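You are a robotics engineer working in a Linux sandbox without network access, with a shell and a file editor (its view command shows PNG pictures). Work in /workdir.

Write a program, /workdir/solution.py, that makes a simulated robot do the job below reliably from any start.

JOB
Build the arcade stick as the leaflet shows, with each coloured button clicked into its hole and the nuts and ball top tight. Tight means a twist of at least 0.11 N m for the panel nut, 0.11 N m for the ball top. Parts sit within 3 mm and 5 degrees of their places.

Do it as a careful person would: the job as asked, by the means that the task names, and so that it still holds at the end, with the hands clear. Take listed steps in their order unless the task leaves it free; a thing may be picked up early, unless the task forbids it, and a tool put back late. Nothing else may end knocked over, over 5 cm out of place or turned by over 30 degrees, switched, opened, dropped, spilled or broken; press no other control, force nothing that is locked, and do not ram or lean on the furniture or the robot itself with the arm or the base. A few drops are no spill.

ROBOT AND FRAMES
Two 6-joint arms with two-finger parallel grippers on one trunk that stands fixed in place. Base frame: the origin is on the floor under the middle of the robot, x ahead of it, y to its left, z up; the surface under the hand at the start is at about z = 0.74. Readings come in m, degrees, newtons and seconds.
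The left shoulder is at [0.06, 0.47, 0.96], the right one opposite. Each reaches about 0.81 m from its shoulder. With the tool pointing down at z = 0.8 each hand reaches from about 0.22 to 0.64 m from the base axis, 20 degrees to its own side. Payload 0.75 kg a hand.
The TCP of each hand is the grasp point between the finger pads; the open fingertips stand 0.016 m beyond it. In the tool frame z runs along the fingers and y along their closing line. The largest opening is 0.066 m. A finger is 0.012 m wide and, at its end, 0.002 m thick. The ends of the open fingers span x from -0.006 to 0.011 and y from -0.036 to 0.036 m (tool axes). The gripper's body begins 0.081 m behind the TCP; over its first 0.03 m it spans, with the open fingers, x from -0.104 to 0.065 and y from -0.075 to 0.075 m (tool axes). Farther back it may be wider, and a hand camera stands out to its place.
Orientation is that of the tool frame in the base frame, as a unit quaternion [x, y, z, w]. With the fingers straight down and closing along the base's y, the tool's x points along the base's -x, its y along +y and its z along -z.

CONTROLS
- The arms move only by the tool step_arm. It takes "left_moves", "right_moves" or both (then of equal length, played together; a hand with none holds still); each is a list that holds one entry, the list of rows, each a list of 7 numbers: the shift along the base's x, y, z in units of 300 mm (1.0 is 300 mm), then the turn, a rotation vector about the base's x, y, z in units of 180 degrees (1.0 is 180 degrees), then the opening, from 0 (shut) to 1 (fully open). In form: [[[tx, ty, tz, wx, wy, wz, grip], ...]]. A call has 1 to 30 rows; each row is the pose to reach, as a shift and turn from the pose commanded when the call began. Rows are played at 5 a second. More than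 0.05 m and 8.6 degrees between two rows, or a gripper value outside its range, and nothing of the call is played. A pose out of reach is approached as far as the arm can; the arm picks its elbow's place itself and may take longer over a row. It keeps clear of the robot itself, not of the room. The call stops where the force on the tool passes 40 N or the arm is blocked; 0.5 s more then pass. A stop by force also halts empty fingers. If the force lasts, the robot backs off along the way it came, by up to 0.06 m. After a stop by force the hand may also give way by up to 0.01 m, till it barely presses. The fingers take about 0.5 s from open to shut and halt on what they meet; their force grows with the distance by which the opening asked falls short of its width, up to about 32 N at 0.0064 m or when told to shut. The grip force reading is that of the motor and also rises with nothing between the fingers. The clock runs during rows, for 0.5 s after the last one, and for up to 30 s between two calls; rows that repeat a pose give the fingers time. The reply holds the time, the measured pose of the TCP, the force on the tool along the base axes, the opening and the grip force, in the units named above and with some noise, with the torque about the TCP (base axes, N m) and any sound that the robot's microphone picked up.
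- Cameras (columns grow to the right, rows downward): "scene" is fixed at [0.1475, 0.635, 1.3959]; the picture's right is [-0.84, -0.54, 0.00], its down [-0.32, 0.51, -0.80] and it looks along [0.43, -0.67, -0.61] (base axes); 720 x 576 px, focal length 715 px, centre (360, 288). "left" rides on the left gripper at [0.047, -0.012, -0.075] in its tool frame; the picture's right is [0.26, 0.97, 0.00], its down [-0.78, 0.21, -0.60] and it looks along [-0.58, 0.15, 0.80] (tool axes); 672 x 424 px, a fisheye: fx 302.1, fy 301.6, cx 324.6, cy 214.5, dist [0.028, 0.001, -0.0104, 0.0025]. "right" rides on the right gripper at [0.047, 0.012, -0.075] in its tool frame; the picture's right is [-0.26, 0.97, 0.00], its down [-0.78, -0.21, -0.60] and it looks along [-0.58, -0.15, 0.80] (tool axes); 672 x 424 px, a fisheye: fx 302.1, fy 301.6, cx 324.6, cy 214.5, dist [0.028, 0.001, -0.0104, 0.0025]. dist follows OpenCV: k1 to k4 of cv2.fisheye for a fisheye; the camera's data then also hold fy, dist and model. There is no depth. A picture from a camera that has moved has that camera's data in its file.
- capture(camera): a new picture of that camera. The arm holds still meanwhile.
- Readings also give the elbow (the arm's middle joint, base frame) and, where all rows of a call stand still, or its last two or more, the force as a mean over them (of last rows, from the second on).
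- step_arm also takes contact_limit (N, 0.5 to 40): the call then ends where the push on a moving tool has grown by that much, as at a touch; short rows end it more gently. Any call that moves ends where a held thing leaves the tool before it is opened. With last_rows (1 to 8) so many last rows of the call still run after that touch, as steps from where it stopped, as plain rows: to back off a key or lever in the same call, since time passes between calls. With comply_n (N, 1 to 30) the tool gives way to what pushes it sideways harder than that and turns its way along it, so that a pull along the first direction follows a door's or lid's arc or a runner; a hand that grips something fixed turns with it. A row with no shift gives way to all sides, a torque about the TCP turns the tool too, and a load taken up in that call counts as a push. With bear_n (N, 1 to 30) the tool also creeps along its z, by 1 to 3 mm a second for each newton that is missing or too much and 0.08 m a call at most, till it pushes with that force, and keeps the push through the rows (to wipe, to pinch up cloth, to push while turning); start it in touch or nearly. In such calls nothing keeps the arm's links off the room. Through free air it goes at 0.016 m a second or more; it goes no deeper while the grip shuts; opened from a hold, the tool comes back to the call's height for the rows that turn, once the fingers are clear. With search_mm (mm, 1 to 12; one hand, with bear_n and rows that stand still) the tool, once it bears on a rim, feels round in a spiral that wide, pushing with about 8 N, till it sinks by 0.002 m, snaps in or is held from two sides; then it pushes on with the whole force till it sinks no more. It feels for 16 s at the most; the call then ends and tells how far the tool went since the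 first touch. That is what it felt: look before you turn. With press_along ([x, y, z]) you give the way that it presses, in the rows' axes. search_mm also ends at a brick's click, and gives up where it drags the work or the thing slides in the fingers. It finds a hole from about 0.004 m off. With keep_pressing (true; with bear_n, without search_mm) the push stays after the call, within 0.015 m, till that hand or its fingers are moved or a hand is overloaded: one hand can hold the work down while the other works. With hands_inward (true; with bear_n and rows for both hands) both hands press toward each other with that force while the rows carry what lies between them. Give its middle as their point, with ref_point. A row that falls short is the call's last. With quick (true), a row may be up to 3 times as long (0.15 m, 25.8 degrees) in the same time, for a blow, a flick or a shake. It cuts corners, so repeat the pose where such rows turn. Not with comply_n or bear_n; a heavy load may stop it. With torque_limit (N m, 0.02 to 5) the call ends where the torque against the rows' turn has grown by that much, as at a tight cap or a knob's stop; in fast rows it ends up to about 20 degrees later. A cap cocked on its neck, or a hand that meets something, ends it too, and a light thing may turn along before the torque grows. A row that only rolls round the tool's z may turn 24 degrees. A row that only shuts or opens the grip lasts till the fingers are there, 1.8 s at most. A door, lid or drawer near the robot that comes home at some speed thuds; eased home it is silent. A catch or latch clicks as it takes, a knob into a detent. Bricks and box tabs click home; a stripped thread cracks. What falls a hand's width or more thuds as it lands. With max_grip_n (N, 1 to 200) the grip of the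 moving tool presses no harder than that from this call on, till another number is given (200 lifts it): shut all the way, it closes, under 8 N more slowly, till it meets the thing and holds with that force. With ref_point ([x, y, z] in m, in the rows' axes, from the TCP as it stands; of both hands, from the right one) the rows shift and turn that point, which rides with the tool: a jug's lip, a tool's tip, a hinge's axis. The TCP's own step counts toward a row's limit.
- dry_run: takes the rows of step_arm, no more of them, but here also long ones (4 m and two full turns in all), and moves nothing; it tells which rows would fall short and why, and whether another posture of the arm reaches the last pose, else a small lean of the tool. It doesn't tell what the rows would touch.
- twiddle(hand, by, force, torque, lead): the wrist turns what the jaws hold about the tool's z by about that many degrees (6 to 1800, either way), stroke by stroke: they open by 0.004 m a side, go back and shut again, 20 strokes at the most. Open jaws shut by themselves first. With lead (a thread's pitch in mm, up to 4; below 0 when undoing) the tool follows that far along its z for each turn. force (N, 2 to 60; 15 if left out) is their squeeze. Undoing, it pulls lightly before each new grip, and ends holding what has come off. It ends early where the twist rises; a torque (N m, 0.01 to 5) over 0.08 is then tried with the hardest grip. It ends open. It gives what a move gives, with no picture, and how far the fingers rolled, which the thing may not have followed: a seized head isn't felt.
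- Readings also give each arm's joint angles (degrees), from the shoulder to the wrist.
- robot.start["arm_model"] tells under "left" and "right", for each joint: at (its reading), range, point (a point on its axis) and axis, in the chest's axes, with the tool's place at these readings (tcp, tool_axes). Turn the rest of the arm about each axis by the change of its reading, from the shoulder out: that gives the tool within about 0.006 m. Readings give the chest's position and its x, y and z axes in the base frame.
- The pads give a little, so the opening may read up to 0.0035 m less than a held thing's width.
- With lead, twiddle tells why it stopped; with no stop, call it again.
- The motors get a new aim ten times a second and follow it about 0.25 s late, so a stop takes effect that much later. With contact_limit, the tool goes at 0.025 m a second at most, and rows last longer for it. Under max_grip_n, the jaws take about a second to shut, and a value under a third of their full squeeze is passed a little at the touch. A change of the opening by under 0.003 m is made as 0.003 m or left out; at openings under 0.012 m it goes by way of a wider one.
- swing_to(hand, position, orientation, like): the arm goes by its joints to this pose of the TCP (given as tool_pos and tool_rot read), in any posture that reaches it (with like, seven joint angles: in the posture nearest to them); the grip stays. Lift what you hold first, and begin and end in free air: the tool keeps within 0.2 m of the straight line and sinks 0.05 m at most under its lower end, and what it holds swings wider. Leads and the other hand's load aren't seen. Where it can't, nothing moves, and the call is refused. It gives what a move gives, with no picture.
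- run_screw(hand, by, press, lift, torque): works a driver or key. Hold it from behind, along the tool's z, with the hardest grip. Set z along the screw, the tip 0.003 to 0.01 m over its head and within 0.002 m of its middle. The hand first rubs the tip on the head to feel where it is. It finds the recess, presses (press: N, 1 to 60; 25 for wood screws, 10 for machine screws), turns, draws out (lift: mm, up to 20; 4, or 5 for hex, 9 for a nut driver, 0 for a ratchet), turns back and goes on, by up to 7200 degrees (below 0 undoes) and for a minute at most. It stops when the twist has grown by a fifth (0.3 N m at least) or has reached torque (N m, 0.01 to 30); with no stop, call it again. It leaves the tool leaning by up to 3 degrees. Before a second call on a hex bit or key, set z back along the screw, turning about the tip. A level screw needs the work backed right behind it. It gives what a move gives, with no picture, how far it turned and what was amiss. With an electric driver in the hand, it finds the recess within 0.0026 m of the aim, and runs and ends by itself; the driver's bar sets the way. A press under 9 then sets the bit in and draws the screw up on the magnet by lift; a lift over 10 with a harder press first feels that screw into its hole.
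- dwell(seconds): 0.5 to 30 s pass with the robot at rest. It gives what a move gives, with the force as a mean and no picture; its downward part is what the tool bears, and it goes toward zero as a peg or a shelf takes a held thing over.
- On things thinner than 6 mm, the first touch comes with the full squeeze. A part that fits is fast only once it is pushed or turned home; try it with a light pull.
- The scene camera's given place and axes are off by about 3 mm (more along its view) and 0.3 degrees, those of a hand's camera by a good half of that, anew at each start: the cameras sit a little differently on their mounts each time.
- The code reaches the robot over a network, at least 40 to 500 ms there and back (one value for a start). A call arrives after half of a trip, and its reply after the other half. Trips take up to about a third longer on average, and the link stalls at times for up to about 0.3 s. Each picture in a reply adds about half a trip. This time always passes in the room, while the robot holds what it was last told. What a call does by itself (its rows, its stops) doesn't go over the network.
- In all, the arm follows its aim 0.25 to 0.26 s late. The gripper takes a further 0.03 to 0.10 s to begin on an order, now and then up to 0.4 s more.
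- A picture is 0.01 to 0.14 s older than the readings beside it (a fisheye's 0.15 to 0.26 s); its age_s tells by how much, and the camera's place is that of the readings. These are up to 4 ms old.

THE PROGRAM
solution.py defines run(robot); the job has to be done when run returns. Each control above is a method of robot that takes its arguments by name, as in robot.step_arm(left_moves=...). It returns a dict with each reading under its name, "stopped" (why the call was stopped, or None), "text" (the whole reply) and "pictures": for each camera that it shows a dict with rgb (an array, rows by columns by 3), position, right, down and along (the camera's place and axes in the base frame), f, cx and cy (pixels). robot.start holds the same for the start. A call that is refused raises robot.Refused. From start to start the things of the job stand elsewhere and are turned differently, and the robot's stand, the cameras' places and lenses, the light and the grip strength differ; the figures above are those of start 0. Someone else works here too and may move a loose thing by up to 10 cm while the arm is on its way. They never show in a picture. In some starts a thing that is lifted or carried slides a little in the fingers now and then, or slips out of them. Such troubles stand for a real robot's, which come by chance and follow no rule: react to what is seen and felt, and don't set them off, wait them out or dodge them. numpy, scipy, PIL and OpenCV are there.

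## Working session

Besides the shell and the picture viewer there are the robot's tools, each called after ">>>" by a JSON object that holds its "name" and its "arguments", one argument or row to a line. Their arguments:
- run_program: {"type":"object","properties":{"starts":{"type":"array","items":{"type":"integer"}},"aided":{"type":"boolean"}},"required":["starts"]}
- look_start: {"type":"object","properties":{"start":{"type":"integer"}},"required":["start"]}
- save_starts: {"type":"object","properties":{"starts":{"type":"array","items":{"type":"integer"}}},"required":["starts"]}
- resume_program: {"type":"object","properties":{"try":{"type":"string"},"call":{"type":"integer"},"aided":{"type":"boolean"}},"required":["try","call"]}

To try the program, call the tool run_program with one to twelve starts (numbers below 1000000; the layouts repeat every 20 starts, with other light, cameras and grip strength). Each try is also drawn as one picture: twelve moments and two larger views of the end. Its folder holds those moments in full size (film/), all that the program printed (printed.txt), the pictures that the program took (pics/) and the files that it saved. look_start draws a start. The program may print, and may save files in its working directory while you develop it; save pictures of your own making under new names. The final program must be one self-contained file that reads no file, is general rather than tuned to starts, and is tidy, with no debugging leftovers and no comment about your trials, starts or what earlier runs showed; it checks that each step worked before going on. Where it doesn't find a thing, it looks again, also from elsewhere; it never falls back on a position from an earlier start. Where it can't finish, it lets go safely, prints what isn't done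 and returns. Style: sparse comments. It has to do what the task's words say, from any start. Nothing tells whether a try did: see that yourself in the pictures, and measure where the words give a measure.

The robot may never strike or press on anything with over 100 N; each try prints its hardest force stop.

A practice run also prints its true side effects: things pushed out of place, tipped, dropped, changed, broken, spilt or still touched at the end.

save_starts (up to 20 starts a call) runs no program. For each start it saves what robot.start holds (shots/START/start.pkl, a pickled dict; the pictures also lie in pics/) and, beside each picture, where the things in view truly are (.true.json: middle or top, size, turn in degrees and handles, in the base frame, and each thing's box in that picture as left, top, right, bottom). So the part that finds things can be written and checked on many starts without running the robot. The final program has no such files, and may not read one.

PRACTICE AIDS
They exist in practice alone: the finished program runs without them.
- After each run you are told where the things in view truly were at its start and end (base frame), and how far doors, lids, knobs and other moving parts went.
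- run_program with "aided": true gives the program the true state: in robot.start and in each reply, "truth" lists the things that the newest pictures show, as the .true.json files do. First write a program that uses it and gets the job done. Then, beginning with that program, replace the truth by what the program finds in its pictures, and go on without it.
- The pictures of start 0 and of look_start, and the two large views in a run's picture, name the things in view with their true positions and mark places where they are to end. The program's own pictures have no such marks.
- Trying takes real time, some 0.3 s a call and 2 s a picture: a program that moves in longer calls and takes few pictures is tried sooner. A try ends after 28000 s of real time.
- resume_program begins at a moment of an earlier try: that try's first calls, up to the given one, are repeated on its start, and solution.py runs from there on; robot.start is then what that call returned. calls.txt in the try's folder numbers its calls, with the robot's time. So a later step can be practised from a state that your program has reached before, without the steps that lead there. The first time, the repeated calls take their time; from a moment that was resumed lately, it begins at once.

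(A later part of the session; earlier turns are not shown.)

```bash
cd /workdir/dev; cat src/c_kit.py src/d_plan.py
```

```text
TABLE, MAT, RIM = 0.740, 0.750, 0.800
STUDS = [(x, y) for y in (-104, 104) for x in (-64, 64)]
HOLES = [(u, v - 38 * near) for near in (0, 1) for u, v in ((-14, 20), (20, 32), (56, 32), (92, 26))]
COLOURS = ['blue', 'red', 'yellow', 'white', 'white', 'yellow', 'blue', 'red']
TRAY_HOLES = [(x, y) for y in (-182, -236, -290) for x in (-41, 11, 63) if (x, y) != (-41, -290)]
POCKET = (2, 70)
POSTS = [(-48, 8), (-48, -68)]


def case_shape():
    s = Shape()
    x, y, wall, top, floor = 77.9, 117.9, 3.8, 800, 758
    s.outline((-x, x), (-y, y), top, 13)
    quarter = [(x - wall, 92.1), (52.1, 92.1), (52.1, y - wall)]
    inner = [(a * p[0], b * p[1]) for a, b in ((1, 1), (-1, 1), (-1, -1), (1, -1)) for p in quarter[::a * b]]
    s.loop(inner, top)
    s.loop(inner, floor)
    for a in (1, -1):
        s.solid((a * x, a * (x - wall)), (13 - y, y - 13), (750, top))
        s.solid((13 - x, x - 13), (a * y, a * (y - wall)), (750, top))
        s.solid((POCKET[0] + a * 22.6, POCKET[0] + a * 25.5), (POCKET[1] - 25.5, POCKET[1] + 25.5), (floor, 772))
        s.solid((POCKET[0] - 25.5, POCKET[0] + 25.5), (POCKET[1] + a * 22.6, POCKET[1] + a * 25.5), (floor, 772))
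        s.line((-78.5, a * 30.2, 772), (-78.5, a * 30.2, 785.2), 0.7)
        s.line((-78.5, -30.2, 778.6 + a * 6.6), (-78.5, 30.2, 778.6 + a * 6.6), 0.7)
        for b in (1, -1):
            s.solid((a * 52.1, a * (x - wall)), (b * 92.1, b * (y - wall)), (750, top))
            s.line((a * 52.1, b * 92.1, floor), (a * 52.1, b * 92.1, top), 0.4)
            s.drum(13, (750, top), (a * (x - 13), b * (y - 13)), (0, 0), 0)
    s.solid((wall - x, x - wall), (wall - y, y - wall), (750, floor))
    for half, z in itertools.product((22.6, 25.5), (floor, 772)):
        s.outline((POCKET[0] - half, POCKET[0] + half), (POCKET[1] - half, POCKET[1] + half), z, 0, 0.8)
    for at in STUDS:
        s.drum(2.8, (top, 809.3), at, (0, 0), 0.5)
        s.circle((*at, 810), 2.1, 0.5)
    for at in POSTS:
        s.drum(3.9, (floor, 764), at, (0.6, 0.6), 0.6)
    return s


def bench_shape():
    s = Shape()
    s.outline((-204.5, 94.5), (-329.6, 329.6), 749.7)
    s.solid((-204.5, 94.5), (-329.6, 329.6), (740, 749.7))
    s.outline((-62.1, 84.2), (-311.3, -159), 755, 0, 0.7)
    s.solid((-62.1, 84.2), (-311.3, -159), (750, 755))
    return s


def tray_shape():
    s = Shape()
    s.solid((-62.1, 84.2), (-311.3, -159), (750, 755))
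    for at in TRAY_HOLES:
        s.circle((*at, 755), 10.5)
    return s


def room_shape():
    """The table, the leaflet's easel and the nests, as far as the hands must mind them."""
    s = Shape()
    s.solid((-260, 500), (-700, 700), (700, 740))
    s.solid((-150, 200), (350, 600), (740, 800))
    for k in range(4):
        s.solid((108 + 22 * k, 400), (-260, 260), (740, 800 + 60 * k))
    for x, y in itertools.product((-171, -129), (65, 115)):
        s.solid((x - 4, x + 4), (y - 3, y + 3), (750, 764))
    s.drum(10, (750, 760), (-167, -165))
    for at in ((-163, -100), (-163, -235)):
        s.drum(3, (750, 762), at)
    return s


def body_shape():
    """The robot's platform and the arms' columns, from its chest, with the margin that the hands must keep."""
    s = Shape()
    s.solid((-400, 176), (-600, 600), (-205, -98))
    for y in (-470, 470):
        s.drum(85, (-110, 290), (60, y), (0, 0), 0)
    return s


def panel_shape():
    s = Shape()
    s.outline((-118, 118), (-78, 78), 3, 13.5)
    s.outline((-118, 118), (-78, 78), 0, 13.5, 0.4)
    s.solid((-118, 118), (-65, 65), (0, 3))
    s.solid((-105, 105), (-78, 78), (0, 3))
    for at in HOLES:
        s.circle((*at, 3), 14.9)
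    s.circle((-70, 2, 3), 10.8)
    for x, y in STUDS:
        s.circle((y, x, 3), 3.4)
        s.drum(13.5, (0, 3), (y, x), (0, 0), 0)
    return s


def board_shape():
    s = Shape()
    s.outline((-20, 20), (-45, 45), 1.6, 1)
    s.solid((-20, 20), (-45, 45), (0, 1.6))
    for k in (1, -1):
        s.circle((0, k * 38, 1.6), 2.05)
        s.box((k * 11.4, k * 18.6), (-16, 28), (1.6, 8.9))
    s.box((6, 18), (-42, -26), (1.6, 11.7))
    s.box((-5, 5), (3, 13), (1.6, 2.6), 0.5)
    return s


def joystick_shape():
    s = Shape()
    s.box((-35, 35), (-27, 27), (38.4, 40))
    s.box((-21.2, 21.2), (-21.2, 21.2), (3.4, 38.4))
    s.box((-21.8, 21.8), (-21.8, 21.8), (0, 3.4))
    s.drum(8.2, (40, 43), rims=(0.5, 1))
    s.drum(4.5, (43, 78.7), rims=(0, 0.6))
    s.drum(3, (80.2, 87.3), rims=(0.4, 0.4))
    s.circle((0, 0, 88), 2.4, 0.6)
    return s


def button_shape():
    s = Shape()
    s.drum(9.9, (0.4, 5.7), rims=(0.7, 0), weight=0.7)
    s.circle((0, 0, 5.35), 9.9)
    s.drum(13, (5.7, 7.8), rims=(0.4, 0), weight=0)
    s.drum(14.55, (7.8, 24.2), rims=(0.6, 0))
    s.drum(16.5, (24.2, 26), rims=(0, 0), weight=0)
    s.circle((0, 0, 25), 16.65)
    s.drum(12.1, (26, 29.5), rims=(0.5, 0.4), weight=0.5)
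    return s


def nut_shape():
    s = Shape()
    s.drum(9, (0, 2), rims=(0, 0), weight=0)
    s.drum(10.9, (2, 11.8), rims=(0.4, 0), weight=0.4)
    s.circle((0, 0, 12.3), 10.2)
    return s


def ring_shape(outer, inner, height):
    s = Shape()
    s.drum(outer, (0, height), rims=(height > 3, 1))
    s.circle((0, 0, height), inner, 0.6)
    return s


def ball_shape():
    s = Shape()
    s.balls.append((np.array([0, 0, 15.5]) * MM, 17.5 * MM))
    return s


SHAPES = {'joystick': joystick_shape(), 'board': board_shape(), 'panel': panel_shape(), 'nut': nut_shape(),
          'button': button_shape(), 'sleeve': ring_shape(6.2, 4.7, 35.5), 'washer': ring_shape(18.9, 7, 1.6), 'ball': ball_shape()}


PAD = np.array([3, 0, 12]) * MM
# Round parts: the width between the pads, and the height on the axis at which they grip.
PINCH = {'joystick': (9, 62), 'nut': (22, 9.5), 'button': (33, 25), 'sleeve': (13, 28), 'washer': (38, 1), 'ball': (35, 15.5)}
# The same for fingers that come from the side or from below.
WAIST = {'joystick': (9, 66), 'nut': (22, 6.5), 'button': (29, 12.5), 'sleeve': (13, 18), 'ball': (35, 15.5)}


def hand_points(width, side):
    """Points on the gripper, and the room that each should keep."""
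    z = np.array([16, 13, 10, 6, 2, -3, -9, -15, -22, -30, -42, -58, -78]) * MM
    x0, x1, y0, y1 = (np.interp(-z, -FINGER[:, 0], FINGER[:, k]) for k in (1, 2, 3, 4))
    fingers = np.vstack([np.c_[x, s * (y + width / 2), z] for x in (x0, (x0 + x1) / 2, x1) for y in (y0, y1) for s in (1, -1)])
    ring = np.array([level(a) for a in np.arange(8) * np.pi / 4])
    body = np.vstack([list(itertools.product((-22, 0, 22), range(-72, 73, 12), (-80,))),
                      list(itertools.product((-22, 22), (-75, 75), (-100,))),
                      list(itertools.product((-122, -100, -75, -48), (-25, 0, 25), (-88, -130))),
                      (53, 14 * side, -83) + 14 * np.vstack([ring, 0.7 * (ring + EZ), EZ]),
                      *[35 * ring - h * EZ for h in (110, 140, 170)]]) * MM
    return np.vstack([fingers, body]), np.r_[np.zeros(len(fingers)), np.full(len(body), 4 * MM)]


def clearance(arm, poses, width, things):
    P, room = hand_points(width, arm.side)
    P, room = np.vstack([apply(T, P) for T in poses]), np.tile(room, len(poses))
    least = 1.0
    for thing in things:
        Q = apply(inv(thing.pose), P)
        near = ((Q > thing.shape.bounds[0] - 0.012) & (Q < thing.shape.bounds[1] + 0.012)).all(1)
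        if near.any():
            least = min(least, (thing.shape.distance(Q[near]) - room[near]).min())
    return least


class Grip:
    """The tool's pose in a part's frame, the part's width between the pads, and the openings before and after."""

    def __init__(self, point, R, width, cost=0.0, opening=None):
        self.pose, self.width, self.cost = frame(np.array(point) * MM - R @ PAD, R), width * MM, cost
        self.open, self.loose = np.array([opening or width + 9, opening or width + 4.5]) * MM


def web_grip(a, b, way, lean, roll, depth):
    """Fingers that reach so deep into two holes of the panel. Their edges bear on the rims; slanted ones lever the panel out."""
    ahead, R = level(heading(b - a) + way), tool_turn(heading(b - a) + way, lean, roll)
    corners = np.array([(FINGER[row, side], 0, FINGER[row, 0]) - PAD for row, side in ((1, 1), (0, 1), (0, 2), (1, 2))]) @ R.T / MM
    outline = np.linspace(corners[:-1], corners[1:], 200).reshape(-1, 3)
    height = 3 - depth - corners[:, 2].min()
    ends = outline[np.abs(outline[:, 2] + height - 1.5) < 1.5] @ ahead
    half = min(np.ptp(ends) / 2, 14)
    lever = half / 15 * np.tan(max(angle(corners[0] - corners[1], EZ), angle(corners[3] - corners[2], EZ)))
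    cost = 0.2 * (norm(b - a) < 40) + 0.2 * (10 - depth) + 16 * max(lever - 0.25, 0) ** 2 if lever < 0.6 else np.inf
    point = np.r_[(a + b) / 2, height] - (ends.min() + half) * ahead
    return Grip(point, R, norm(b - a) - 2 * np.sqrt(15 ** 2 - half ** 2), cost, norm(b - a) - 5)


@functools.cache
def grips(kind, tumbled=False):
    """Groups of grips; those of a group differ only by a symmetry of the part."""
    leans = [*range(0, 61, 5), *range(70, 171 * tumbled, 10)]
    styles = [(lean * DEG, roll) for lean in leans for roll in (0, np.pi) if lean or not roll]
    if kind == 'board':
        spots = [((12, -34, 9.5), 12, 90, 0), ((12, -30.5, 10), 12, 90, 0.5), ((12, -34, 10), 16, 0, 0.3),
                 ((15, -8, 8), 7.2, 90, 0.2), ((15, 8, 8), 7.2, 90, 0.2)]
        return [[Grip(at, tool_turn((way + flip) * DEG, lean, roll), width, cost)]
                for at, width, way, cost in spots for flip in (0, 180) for lean, roll in styles]
    if kind == 'panel':
        webs = [(np.array(HOLES[a]), np.array(HOLES[b])) for a, b in ((0, 5), (0, 4))]
        return [[web_grip(a, b, way, lean, roll, depth)]
                for a, b in webs for way in (np.pi / 2, -np.pi / 2) for lean, roll in styles if lean < 0.7 for depth in (10, 8, 6)]
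    holds = [(*(WAIST.get(kind, PINCH[kind]) if lean > 65 * DEG else PINCH[kind]), lean, roll, 0) for lean, roll in styles]
    holds += [(38, 4.5, 0, 0, 1)] * (kind == 'washer')
    rounds = [[Grip((0, 0, height), tool_turn(way * DEG, lean, roll), width, cost) for way in range(0, 360, 10)]
              for width, height, lean, roll, cost in holds]
    return [group[k::18] for group in rounds for k in range(18)] if kind == 'joystick' else rounds


def strain(arm, T):
    """A cost for how awkward the pose is; infinite where it or the way down to it is out of reach."""
    stretch = norm(T[:3, 3] - arm.links[2] * T[:3, 2] - arm.shoulder)
    if T[2, 2] > -0.4 or stretch > 0.61:
        return np.inf
    room = min(arm.room(T), arm.room(shifted(T, 0.05 * EZ)))
    if room < 1 * DEG:
        return np.inf
    q = arm.inverse(T)
    limits = 0.6 * np.exp(-room / (8 * DEG)) + np.exp((stretch - 0.595) / 0.012) + 0.03 * q[5] ** 2 + 0.05 * q[3] ** 2
    return angle(T[:3, 2], -EZ) ** 2 + limits + sum(0.5 * np.exp(-(norm(q - s) / 0.25) ** 2) for s in arm.shunned)


def easiest(arm, poses, width, things, limit=np.inf):
    """The cost and index of the easiest pose that keeps clear of the things."""
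    costs = np.array([strain(arm, T) for T in poses])
    best = limit, None
    for k in np.argsort(costs):
        if costs[k] >= best[0]:
            break
        room = clearance(arm, [shifted(poses[k], h * EZ) for h in (0, 0.012, 0.03)], width, things)
        cost = costs[k] + 1.5 * np.exp(-room / MM) if room > 0.3 * MM else np.inf
        if cost < best[0]:
            best = cost, k
    return best


def plan(arms, part, goal, things, turning=False):
    """The arm and grip that take the part to the goal most easily, as (cost, arm, grip); None if there is none."""
    options = []
    for arm, group in itertools.product(arms, grips(part.kind, min(part.axis[2], goal[2, 2]) < 0.5)):
        ends = [[pose @ grip.pose for grip in group] for pose in (part.pose, goal)]
        bound = group[0].cost + min(strain(arm, T) for T in ends[0])
        if bound < np.inf:
            bound += ndimage.maximum_filter1d([strain(arm, T) for T in ends[1]], 1 + 4 * turning, mode='wrap').min()
        if bound < np.inf:
            options.append((bound, arm, group, ends))
    best = None
    for bound, arm, group, (picks, places) in sorted(options, key=lambda o: o[0]):
        if best and bound > best[0]:
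            break
        first, k = easiest(arm, picks, group[0].open, things)
        if k is not None:
            cost = max(bound, group[0].cost + first + easiest(arm, places, group[0].loose, things)[0])
            if cost < (best[0] if best else np.inf):
                best = cost, arm, group[k]
    return best


def sweep(arms, part, things):
    """The best stroke about an upright part's axis: the arm, and its grips in clockwise order."""
    width, height = PINCH[part.kind]
    best = 0, None, []
    for arm, lean, roll in itertools.product(arms, range(0, 56, 5), (0, np.pi)):
        runs = [[]]
        for a in range(90, -91, -5):
            grip = Grip((0, 0, height), tool_turn(heading(part.at - arm.shoulder) + a * DEG, lean * DEG, roll), width)
            T = frame(part.at) @ grip.pose
            if min(arm.room(T), arm.room(shifted(T, 0.03 * EZ))) > 3 * DEG and clearance(arm, [T], grip.open, things) > MM:
                runs[-1].append(grip)
            else:
                runs.append([])
        run = max(runs, key=len)
        merit = np.sqrt(len(run)) * (1 - 0.012 * lean - 0.04 * bool(roll))
        best = max(best, (merit, arm, run), key=lambda b: b[0])
    if len(best[2]) < 3:
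        raise Trouble(f'no hand can turn the {part.kind}')
    return best[1:]


def viewpoint(arm, target, distance, lean, roll, twist, things):
    """The reachable pose, nearest to the angles wished for, that shows the target beyond the fingertips; or None."""
    sight = arm.mount[:3, 3] + distance * unit(np.array([-0.26, -0.07 * arm.side, 1]))
    angles = np.array(list(itertools.product(range(0, 66, 5), range(-180, 180, 15), range(-60, 61, 15))))
    wish = (wrap(angles - (lean, roll * arm.side, twist * arm.side), 360) / (12, 60, 40)) ** 2
    for lean, roll, twist in angles[np.argsort(wish.sum(1))] * DEG:
        R = tool_turn(heading(target - arm.shoulder) + twist, lean, roll)
        T = frame(target - R @ sight, R)
        if arm.room(T) > 4 * DEG and arm.room(shifted(T, 0.02 * EZ)) > DEG and clearance(arm, [T], OPEN, things) > 0.01:
            return T
    return None
```

```bash
cd /workdir/dev; cat src/e_find.py src/f_cell.py
```

```text
TINTS = {'button': ('red', 'yellow', 'blue', 'white'), 'ball': ('red',), 'nut': ('white', 'black'), 'sleeve': ('black',)}
TILTS = {'button': range(0, 181, 18), 'nut': range(0, 181, 18), 'sleeve': (0, 30, 60, 75, 90), 'washer': (0, 15, 30), 'ball': (0,),
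         'joystick': (0, 15, 32, 70, 95, 120), 'board': (0, 15), 'panel': (0, 8)}


def grid(*axes):
    return np.stack(np.meshgrid(*axes, indexing='ij'), -1).reshape(-1, len(axes))


def scene_view(picture):
    return View(picture, frame(picture['position'], np.transpose([picture['right'], picture['down'], picture['along']])))


def locate(view, things, centres):
    """The pose on the table, near one of the centres, that lays the things on the scene's picture; None if they do not show."""
    offsets = grid(*[np.arange(-0.08, 0.08, 0.005)] * 2, [0])
    found = []
    for centre, yaw in itertools.product(centres, np.arange(-30, 31, 3) * DEG):
        pose = frame(centre, rot(EZ * yaw))
        score = scan([view], [t.put(pose @ t.pose) for t in things], offsets, 3, 150)[0]
        found.append((score.max(), shifted(pose, offsets[score.argmax()])))
    pose = max(found, key=lambda f: f[0])[1]
    fit = align([view], [t.put(pose @ t.pose) for t in things], spread((5, 5, 3), (0.3, 0.3, 2)), pivot=pose[:3, 3] + MAT * EZ)
    if not fit or fit.share < 0.25:
        return None
    pose = moved(pose, fit.d, fit.pivot)
    return frame(apply(pose, MAT * EZ) * (1, 1, 0), rot(EZ * heading(pose[:3, 0])))


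def ground(P, things):
    """The height of the highest level block under each point."""
    z = np.full(len(P), TABLE)
    for thing in things:
        Q = apply(inv(thing.pose), P)[:, :2]
        drums = [((x - r, y - r), (x + r, y + r, top)) for x, y, r, _, top in thing.shape.drums]
        for low, high in thing.shape.boxes + drums if thing.axis[2] > 0.99 else ():
            z = np.maximum(z, ((Q > low[:2]) & (Q < high[:2])).all(1) * (high[2] + thing.at[2]))
    return z


def resting(thing, things):
    """The thing, raised or lowered till it rests on the others."""
    P = apply(thing.pose, thing.shape.skin)
    return thing.put(shifted(thing.pose, (ground(P, things) - P[:, 2]).max() * EZ))


def blobs(views, known, P):
    """The places on the grid P where the views agree on a clump of edges that the known things do not explain."""
    shape, P = P.shape[:2], P.reshape(-1, 3).copy()
    P[:, 2] = ground(P, [t for t in known if t.kind in ('case', 'bench', 'panel')]) + 0.012
    total, count = np.zeros((2, len(P)))
    for view in views:
        size, way = view.edge_field()
        for u, v in np.round(view.project(seen_edges(view, [t for t in known if len(t.shape.P) or t.shape.balls])[0])).astype(int):
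            size[max(v - 3, 0):v + 4, max(u - 3, 0):u + 4] = 0
        plain, c, s = (cv2.GaussianBlur(size * k, (0, 0), 9) for k in (1, np.cos(way), np.sin(way)))
        uv = view.project(P)
        seen = view.shows(uv) & (norm(P - view.eye, axis=1) < view.focal[0] / 700)
        total += seen * np.log(view.sample(plain - np.hypot(c, s), uv.reshape(*shape, 2)).ravel() + 0.01)
        count += seen
    value = ndimage.gaussian_filter((np.exp(total / np.maximum(count, 1)) * (count > 1)).reshape(shape), 1.5)
    peaks = np.nonzero(((value == ndimage.maximum_filter(value, 5)) & (value > 0.04)).ravel())[0]
    return P[peaks[np.argsort(-value.ravel()[peaks])]]


def best_views(views, place, size, known, count=4):
    """The views that show the place best, from different sides."""
    P = place + size * grid((-0.4, 0, 0.4), (-0.4, 0, 0.4), (0, 0.4))
    worth = []
    for view in views:
        seen = view.shows(view.project(P))
        for thing in known:
            seen &= ~thing.hides(P, view.eye, -2 * MM) | (thing.distance(P) < 0)
        worth.append(seen.mean() ** 2 / max(norm(place - view.eye) * 300 / view.focal[0], 0.15) ** 1.5)
    worth, chosen = np.array(worth), []
    while len(chosen) < count and worth.max() > 1.0:
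        chosen.append(views[worth.argmax()])
        worth *= [1 - np.exp(-(angle(v.eye - place, chosen[-1].eye - place) / (20 * DEG)) ** 2) * (0.7 + 0.3 * (v is chosen[-1])) for v in views]
    return chosen


def turns(kind, tilts):
    """Orientations of a part, spread evenly over these tilts in degrees."""
    spins = {'joystick': range(0, 180, 15), 'board': range(0, 360, 12), 'panel': range(0, 360, 4)}.get(kind, (0,))
    return [rot(level(way) * tilt * DEG) @ rot(EZ * spin * DEG) for tilt in tilts for spin in spins
            for way in np.linspace(0, 2 * np.pi, max(1, round(20 * np.sin(tilt * DEG))), endpoint=False)]


def tint(P, views, known):
    """The name of the colour that the pictures show at these points."""
    pixels = []
    for view in views:
        uv = view.project(P)
        seen = view.shows(uv)
        for thing in known:
            seen &= ~thing.hides(P, view.eye, MM)
        white = np.percentile(view.rgb[::8, ::8][view.free[::8, ::8]], 80, axis=0)
        pixels.append(view.sample(view.rgb, uv[None])[0][seen] / white)
    r, g, b = np.vstack(pixels).T
    shares = {'red': r > 1.6 * np.maximum(g, b) + 0.05, 'yellow': (g > 1.5 * b + 0.05) & (r > 0.8 * g) & (r < 1.6 * g), 'blue': b > 1.5 * r + 0.08}
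    shares = {name: mask.sum() / (len(r) + 1) for name, mask in shares.items()}
    name = max(shares, key=shares.get)
    return name if shares[name] > 0.35 else 'black' if (r + g + b < 0.9).sum() > 0.6 * len(r) else 'white'


def polish(part, views, known, cov):
    """A copy of the part, fitted to the pictures and with its colour; None if it cannot be what they show."""
    near = [t for t in known if t.kind != 'room' and t.distance(part.middle[None])[0] < part.size + 0.05]
    for reaches in ((5, 4, 3), (3, 2, 2)) if part.size < 0.05 else ((9, 7, 5), (5, 4, 3), (3, 2, 2)):
        sets = [seen_edges(view, [part], near) for view in views]
        shown = [(view, edges) for view, edges in zip(views, sets) if len(edges[0]) > 5]
        if not shown:
            return None
        fit = Fit(*zip(*shown), part.middle, cov, np.zeros(6), reaches, slack=1.5)
        part = part.put(moved(part.pose, fit.d, fit.pivot))
    part.merit, part.share = fit.matched - 0.35 * fit.count, fit.matched / (fit.count + 10)
    if part.kind in TINTS:
        part.colour = tint(part.middle + 0.7 * (apply(part.pose, part.shape.skin) - part.middle), views, near)
    return part if part.colour in TINTS.get(part.kind, [None]) else None


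def hunt(kind, place, views, known, tilts):
    """The part of this kind that fits the pictures best near the place, or None."""
    part = Thing(kind, SHAPES[kind], frame())
    small = part.size < 0.05
    step, reach = (3 * MM, 5) if small else (6 * MM, round(0.4 * part.size / (6 * MM)))
    side = step * np.arange(-reach, reach + 1)
    offsets = grid(side, side, (-0.01, -0.005, 0, 0.005) if small else (-0.007, 0.002))
    floor = [t for t in known if t.kind in ('case', 'bench', 'panel')]
    found = []
    for R in turns(kind, tilts):
        guess = resting(part.put(frame(place - R @ part.middle, R)), floor)
        score, weight = scan(views, [guess], offsets, 2 if small else 4, 40 if small else 60)
        found.append((score.max() / np.sqrt(weight + 1), guess.put(shifted(guess.pose, offsets[score.argmax()]))))
    found = sorted(found, key=lambda f: -f[0])[:8]
    fits = [polish(guess, views, known, spread(0.7 * step / MM, (6, 6, 5) if max(tilts) else (3, 3, 5))) for _, guess in found]
    return max(filter(None, fits), key=lambda p: p.merit, default=None)


def recognise(kinds, place, views, known, tumbled):
    """The part, of one of these kinds, that explains best what the views show at the place; None if none does."""
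    views = kinds and best_views(views, place, Thing(None, SHAPES[kinds[0]], frame()).size, known)
    if len(views) < 2:
        return None
    colour = tint(place + grid(*[(-0.005, 0, 0.005)] * 3), views, [])
    kinds = [kind for kind in kinds if colour in ('black', 'white') or colour in TINTS.get(kind, [colour])]
    fits = [hunt(kind, place, views, known, TILTS[kind] if tumbled else (0,)) for kind in kinds]
    note('blob', place, colour, fits)
    return max(filter(None, fits), key=lambda p: p.merit, default=None)


def overlap(a, b):
    return min(a.distance(apply(b.pose, b.shape.skin)).min(), b.distance(apply(a.pose, a.shape.skin)).min(), a.distance(b.middle[None])[0]) < -3 * MM


SMALL = ('button', 'nut', 'sleeve', 'washer', 'ball')
NEEDED = collections.Counter(['joystick', 'board', 'panel', 'sleeve', 'washer', 'ball'] + ['nut'] * 4 + [f'{c} button' for c in COLOURS])
NESTS = {'board': (-150, 90, 760), 'panel': (-35, 238, 763.5), 'washer': (-167, -165, 760)}
# Where the hands look for parts: the hand's side, a place in the kit, and the hand's lean and twist.
STATIONS = [(-1, -60, 230, 15, 0), (-1, -220, 90, 10, 0), (-1, -220, -10, 10, 0), (-1, -170, -80, 35, 0),
            (1, -200, 40, 30, 0), (1, -220, -30, 0, 0), (1, -150, -120, 25, -45), (1, -190, -170, 0, 0), (1, -80, -120, 0, 0),
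            (1, -80, -250, 0, 0), (1, -140, -230, 30, 50), (1, -190, -320, 0, 0), (1, -140, -370, 25, -30), (1, -80, -380, 0, 0),
            (1, -40, -350, 25, 30), (1, 50, -370, 0, 0), (1, 40, -230, 0, 0), (1, 10, -280, 30, -40)]
OUTSKIRTS = [(1, x, -490, lean, 0) for x in (-190, -50, 90) for lean in (0, 25)] + [(s, x, -60 * s, 0, 0) for s in (1, -1) for x in (-30, 60)] + \
            [(-1, x, y, lean, 0) for x, y in ((-200, 200), (-170, 330), (-20, 330), (40, 200)) for lean in (0, 25)]


class Cell:
    """The two arms, and what is known of the things before them."""

    def __init__(self, robot):
        self.robot = robot
        self.arms = self.left, self.right = Arm(robot, 'left'), Arm(robot, 'right')
        self.case, self.bench = Thing('case', case_shape(), frame()), Thing('bench', bench_shape(), frame())
        self.room, self.tray = Thing('room', room_shape(), frame()), Thing('tray', tray_shape(), frame())
        self.body = Thing('body', body_shape(), frame(robot.start['chest position']))
        self.parts, self.scene, self.lost_at = [], None, None

    def place(self, x, y, z):
        """A point given in mm of the kit."""
        return apply(self.bench.pose, np.array([x, y, z]) * MM)

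    def obstacles(self, but=None):
        return [self.case, self.bench, self.room, self.body] + [part for part in self.parts if part is not but]

    @staticmethod
    def home(arm):
        return frame(arm.shoulder + (0.30, 0.05 * arm.side, 0.02), tool_turn(0.2 * arm.side, 0))

    def lowest(self, arm, T):
        points = hand_points(arm.width, arm.side)[0]
        if arm.held:
            points = np.vstack([points, apply(arm.grasp, arm.held.shape.skin)])
        return apply(T, points)[:, 2].min()

    def travel(self, arm, T, width=None):
        """Goes to T over everything on the bench, with the other arm out of the way."""
        arm.reaches(T)
        self.park([other for other in self.arms if other is not arm])
        self.fly(arm, T, width)

    def park(self, arms):
        for arm in arms:
            if norm(arm.at - self.home(arm)[:3, 3]) > 0.04:
                self.fly(arm, self.home(arm))

    def fly(self, arm, T, width=None):
        tops = [apply(p.pose, p.shape.skin)[:, 2].max() for p in self.parts if p is not arm.held]
        clear, start = max([0.84] + tops) + 0.022, arm.pose
        for extra in (0, 0.02, 0.05, 0.08):
            up, over = (arm.within_reach(shifted(P, max(0, clear + extra - self.lowest(arm, P)) * EZ)) for P in (start, T))
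            arc = arm.arc(over, up)
            poses = [moved(*arm.error(q)) for q in arc]
            if min(self.lowest(arm, P) for P in poses) > clear - 0.004 and clearance(arm, poses, OPEN, [self.room, self.body]) > 0:
                break
        arm.follow(arm.line(up, 0.12), rest=False)
        if arm.adrift:
            arm.take_over(arm.aim)
        arm.follow(arc + arm.line(T, 0.1, over), width)

    def marks(self, at):
        """The things by which a camera near this place finds its pose. A case that has been pushed counts alone."""
        near = self.left.creep and norm((at - self.case.at)[:2]) < 0.15
        return [self.case] + [p for p in self.parts if p.fitted and p.kind == 'panel'] + [self.bench] * (not near)

    def look(self, arm, free=True):
        """Takes a picture and finds from the kit in it where the hand truly is; the arm learns from it if it hangs free."""
        view, marks = arm.view(), self.marks(arm.at)
        fit = align([view], marks, 2 * arm.doubt() + spread(1.5, 0.35), [self.body] + [p for p in self.parts if p not in marks], arm.at, 6)
        view.sure = bool(fit and fit.share > 0.47 and fit.matched > 35)
        view.maps.clear()
        note('look', arm, view, fit)
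        if view.sure and not free:
            view.pose = inv(moved(np.eye(4), fit.d, fit.pivot)) @ view.pose
        elif view.sure:
            arm.learn(inv(moved(np.eye(4), fit.unbiased, fit.pivot)) @ view.tool,
                      np.linalg.inv(0.4 * fit.info + np.linalg.inv(spread(30, 10))))
            arm.read(arm.reply)
            view.tool, view.pose = arm.pose, arm.pose @ arm.mount
        return view

    def glance(self, arm, target, distance, lean, roll, twist):
        """A view of the target in a list, which is empty if the hand cannot look there."""
        T = viewpoint(arm, target, distance, lean, roll, twist, self.obstacles())
        if T is not None:
            with contextlib.suppress(Trouble):
                self.travel(arm, T, OPEN)
                return [self.look(arm)]
        return []

    def inspect(self, target, distance):
        """Views of the target from several sides."""
        arm = min(self.arms, key=lambda a: norm(a.shoulder - target) - 0.05 * (norm(a.at - target) < 0.2))
        return sum((self.glance(arm, target, distance, *angles) for angles in ((30, 0, -45), (0, 180, 0), (30, 0, 45))), [])

    def shift_stick(self, d, pivot):
        """Notes that the case, with all that is in it, has slid; what the arms learnt from it since it first moved is void."""
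        for thing in [self.case] + [p for p in self.parts if p.fitted]:
            thing.pose = moved(thing.pose, d * (1, 1, 0, 0, 0, 1), pivot)
        for arm in self.arms:
            arm.seen, arm.creep = [s for s in arm.seen if not s[3]], 1.0
            arm.solve()

    def overview(self):
        """The scene camera's view, in a list. The first one finds the camera by the kit; later ones find the case if it was pushed."""
        self.park(self.arms)
        view = scene_view(self.robot.capture(camera='scene')['pictures']['scene'])
        stick, loose = [self.case] + [p for p in self.parts if p.fitted], [p for p in self.parts if not p.fitted]
        if self.scene is None:
            fit = align([view], [self.case, self.bench], spread(5, 0.3), self.parts, self.place(0, 0, 770))
            if not fit or fit.share < 0.3:
                return []
            self.scene = inv(moved(np.eye(4), fit.d, fit.pivot)) @ view.pose
        view.pose = self.scene
        fit = align([view], stick, spread((5, 5, 0.2), (0.05, 0.05, 2.5)), loose, self.case.at + RIM * EZ)
        note('scene', view, fit)
        if not fit or fit.share < 0.35:
            pose = locate(view, [t.put(inv(self.case.pose) @ t.pose) for t in stick], self.case.at + grid((-0.06, 0.06), (-0.06, 0.06), [0]))
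            if pose is not None:
                self.shift_stick(gap(pose, self.case.pose), self.case.at)
        elif norm(fit.d * (1, 1, 0, 0, 0, 0.12)) > 1.5 * MM:
            self.shift_stick(fit.d, fit.pivot)
        return [view]

    def prepare(self):
        """Finds the kit, and teaches each arm where its camera sits and how far off its readings are."""
        kit, centres = [self.case, self.bench], grid((0.42, 0.58), (-0.16, 0, 0.16), [0])
        pose = locate(scene_view(self.robot.start['pictures']['scene']), kit, centres)
        for arm in self.arms:
            arm.take_over(self.home(arm))
        if pose is None:
            pose = locate(scene_view(self.robot.capture(camera='scene')['pictures']['scene']), kit, centres)
        if pose is None:
            raise Trouble('the case is not in sight')
        self.case.pose = self.bench.pose = self.room.pose = self.tray.pose = pose
        for arm in self.arms:
            self.travel(arm, viewpoint(arm, self.place(-90, -160 * arm.side, 750), 0.24, 10, 0, 0, self.obstacles()))
            shots = []
            for width in (0.025, 0.06):
                arm.jaws(width)
                shots.append((arm.picture(), arm.width))
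            note('mount', arm.find_mount(shots).share)
            for y, *angles in ((-50, 0.24, 10, 0, 0), (-30, 0.19, 30, 150, 0), (-110, 0.2, 0, -70, 0), (0, 0.2, 35, 0, 0), (-90, 0.19, 0, 60, 0)):
                self.glance(arm, self.place(0, y * arm.side, 790), *angles)

    def refit(self, part, views, cov, least=0.3):
        """Corrects the part's pose from the pictures; False if it is not seen there."""
        fit = align(views, [part], cov, self.obstacles(part), part.middle)
        note('refit', part, views, fit)
        if not fit or fit.share < least:
            return False
        part.pose = moved(part.pose, fit.d, fit.pivot)
        return True

    def forget(self, part):
        self.parts.remove(part)
        self.lost_at = part.middle

    def lacks(self, name):
        return sum(part.name == name for part in self.parts) < NEEDED[name]

    def missing(self, kinds=SHAPES):
        return [kind for kind in kinds if any(name.endswith(kind) and self.lacks(name) for name in NEEDED)]

    def accept(self, part, least, checked=False):
        if not part or not self.lacks(part.name):
            return False
        plain = part.kind == 'ball' or part.kind == 'sleeve' and part.tilt > 45 * DEG
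        if part.share < least + 0.07 * plain or any(overlap(part, p) or p.hides(part.middle[None], part.middle + EZ, 0) for p in self.parts):
            return False
        if part.tilt < 5 * DEG:
            part.pose = moved(part.pose, np.r_[0, 0, 0, np.cross(part.axis, EZ)], part.middle)
        part.fitted, part.checked = False, checked
        self.parts.append(part)
        note('found', part)
        return True

    def clumps(self, views, tried=()):
        """Places where something unknown shows, the clearest first."""
        xs, ys = np.arange(-300, 170, 3), np.arange(-560, 420, 3)
        area = apply(self.bench.pose, grid(xs, ys, [0]) * MM).reshape(len(xs), len(ys), 3)
        for place in blobs(views, self.obstacles() + [self.tray], area):
            if min(t.distance(place[None])[0] for t in self.obstacles()) > 0 and all(norm(place - p) > 8 * MM for p in tried):
                yield place

    def identify(self, views):
        """Adds the missing parts that stand plainly in the views, then takes a close look at what else shows."""
        for part in [p for p in self.parts if not p.fitted]:
            shown = best_views(views, part.middle, part.size, self.obstacles(part))
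            again = polish(part, shown, self.obstacles(part), spread(2, 2))
            if len(shown) > 2 and (not again or again.share < 0.3):
                self.forget(part)
                note('gone', part)
        for kind in self.missing(NESTS):
            part = Thing(kind, SHAPES[kind], frame(self.place(*NESTS[kind]), self.bench.pose[:3, :3]))
            self.accept(polish(part, best_views(views, part.middle, part.size, self.obstacles()), self.obstacles(), spread(2, 1)), 0.4)
        doubtful = self.gather(views)
        for group in (('panel',), ('board',), ('joystick',), SMALL):
            places, tried = itertools.islice(self.clumps(views), 10 * bool(self.missing(group))), []
            guesses = [recognise(self.missing(group), place, views, self.obstacles(), group is SMALL) for place in places]
            for guess in sorted(filter(None, guesses + doubtful * (group is SMALL)), key=lambda p: -p.share):
                new = all(t.distance(guess.middle[None])[0] > 0 for t in self.obstacles() + tried)
                if new and len(tried) < 6 and self.missing(group) and (self.lacks(guess.name) or guess.tilt > 20 * DEG):
                    tried.append(guess)
                    views = views + self.inspect(guess.middle, 0.17 if group is SMALL else 0.21)
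                    if self.accept(recognise(self.missing(group), guess.middle, views, self.obstacles(), True), 0.42, True):
                        self.gather(views)

    def gather(self, views):
        """Adds the small parts that stand upright, each of which makes its neighbours show better; returns the near misses."""
        tried, doubtful = [], []
        for _ in range(3):
            for place in itertools.islice(self.clumps(views, tried), 20 * bool(self.missing(SMALL))):
                tried.append(place)
                guess = recognise(self.missing(SMALL), place, views, self.obstacles(), False)
                if guess and not self.accept(guess, 0.53) and guess.share > 0.35:
                    doubtful.append(guess)
        return doubtful

    def search(self, name=None, near=None):
        """Looks for the named part, first around a place, or for all parts; then farther and farther afield."""
        nearest = STATIONS + OUTSKIRTS
        if near is not None:
            nearest = sorted(nearest, key=lambda s: norm(self.place(*s[1:3], 760) - near))[:6]
        views = []
        for stations in [sorted(nearest)] * (near is not None) + [STATIONS, OUTSKIRTS]:
            for side, x, y, lean, twist in stations:
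                views += self.glance(self.arms[side > 0], self.place(x, y, 760), 0.24, lean, 0, twist)
            self.identify(views + self.overview())
            if not (self.lacks(name) if name else self.missing()):
                return
```

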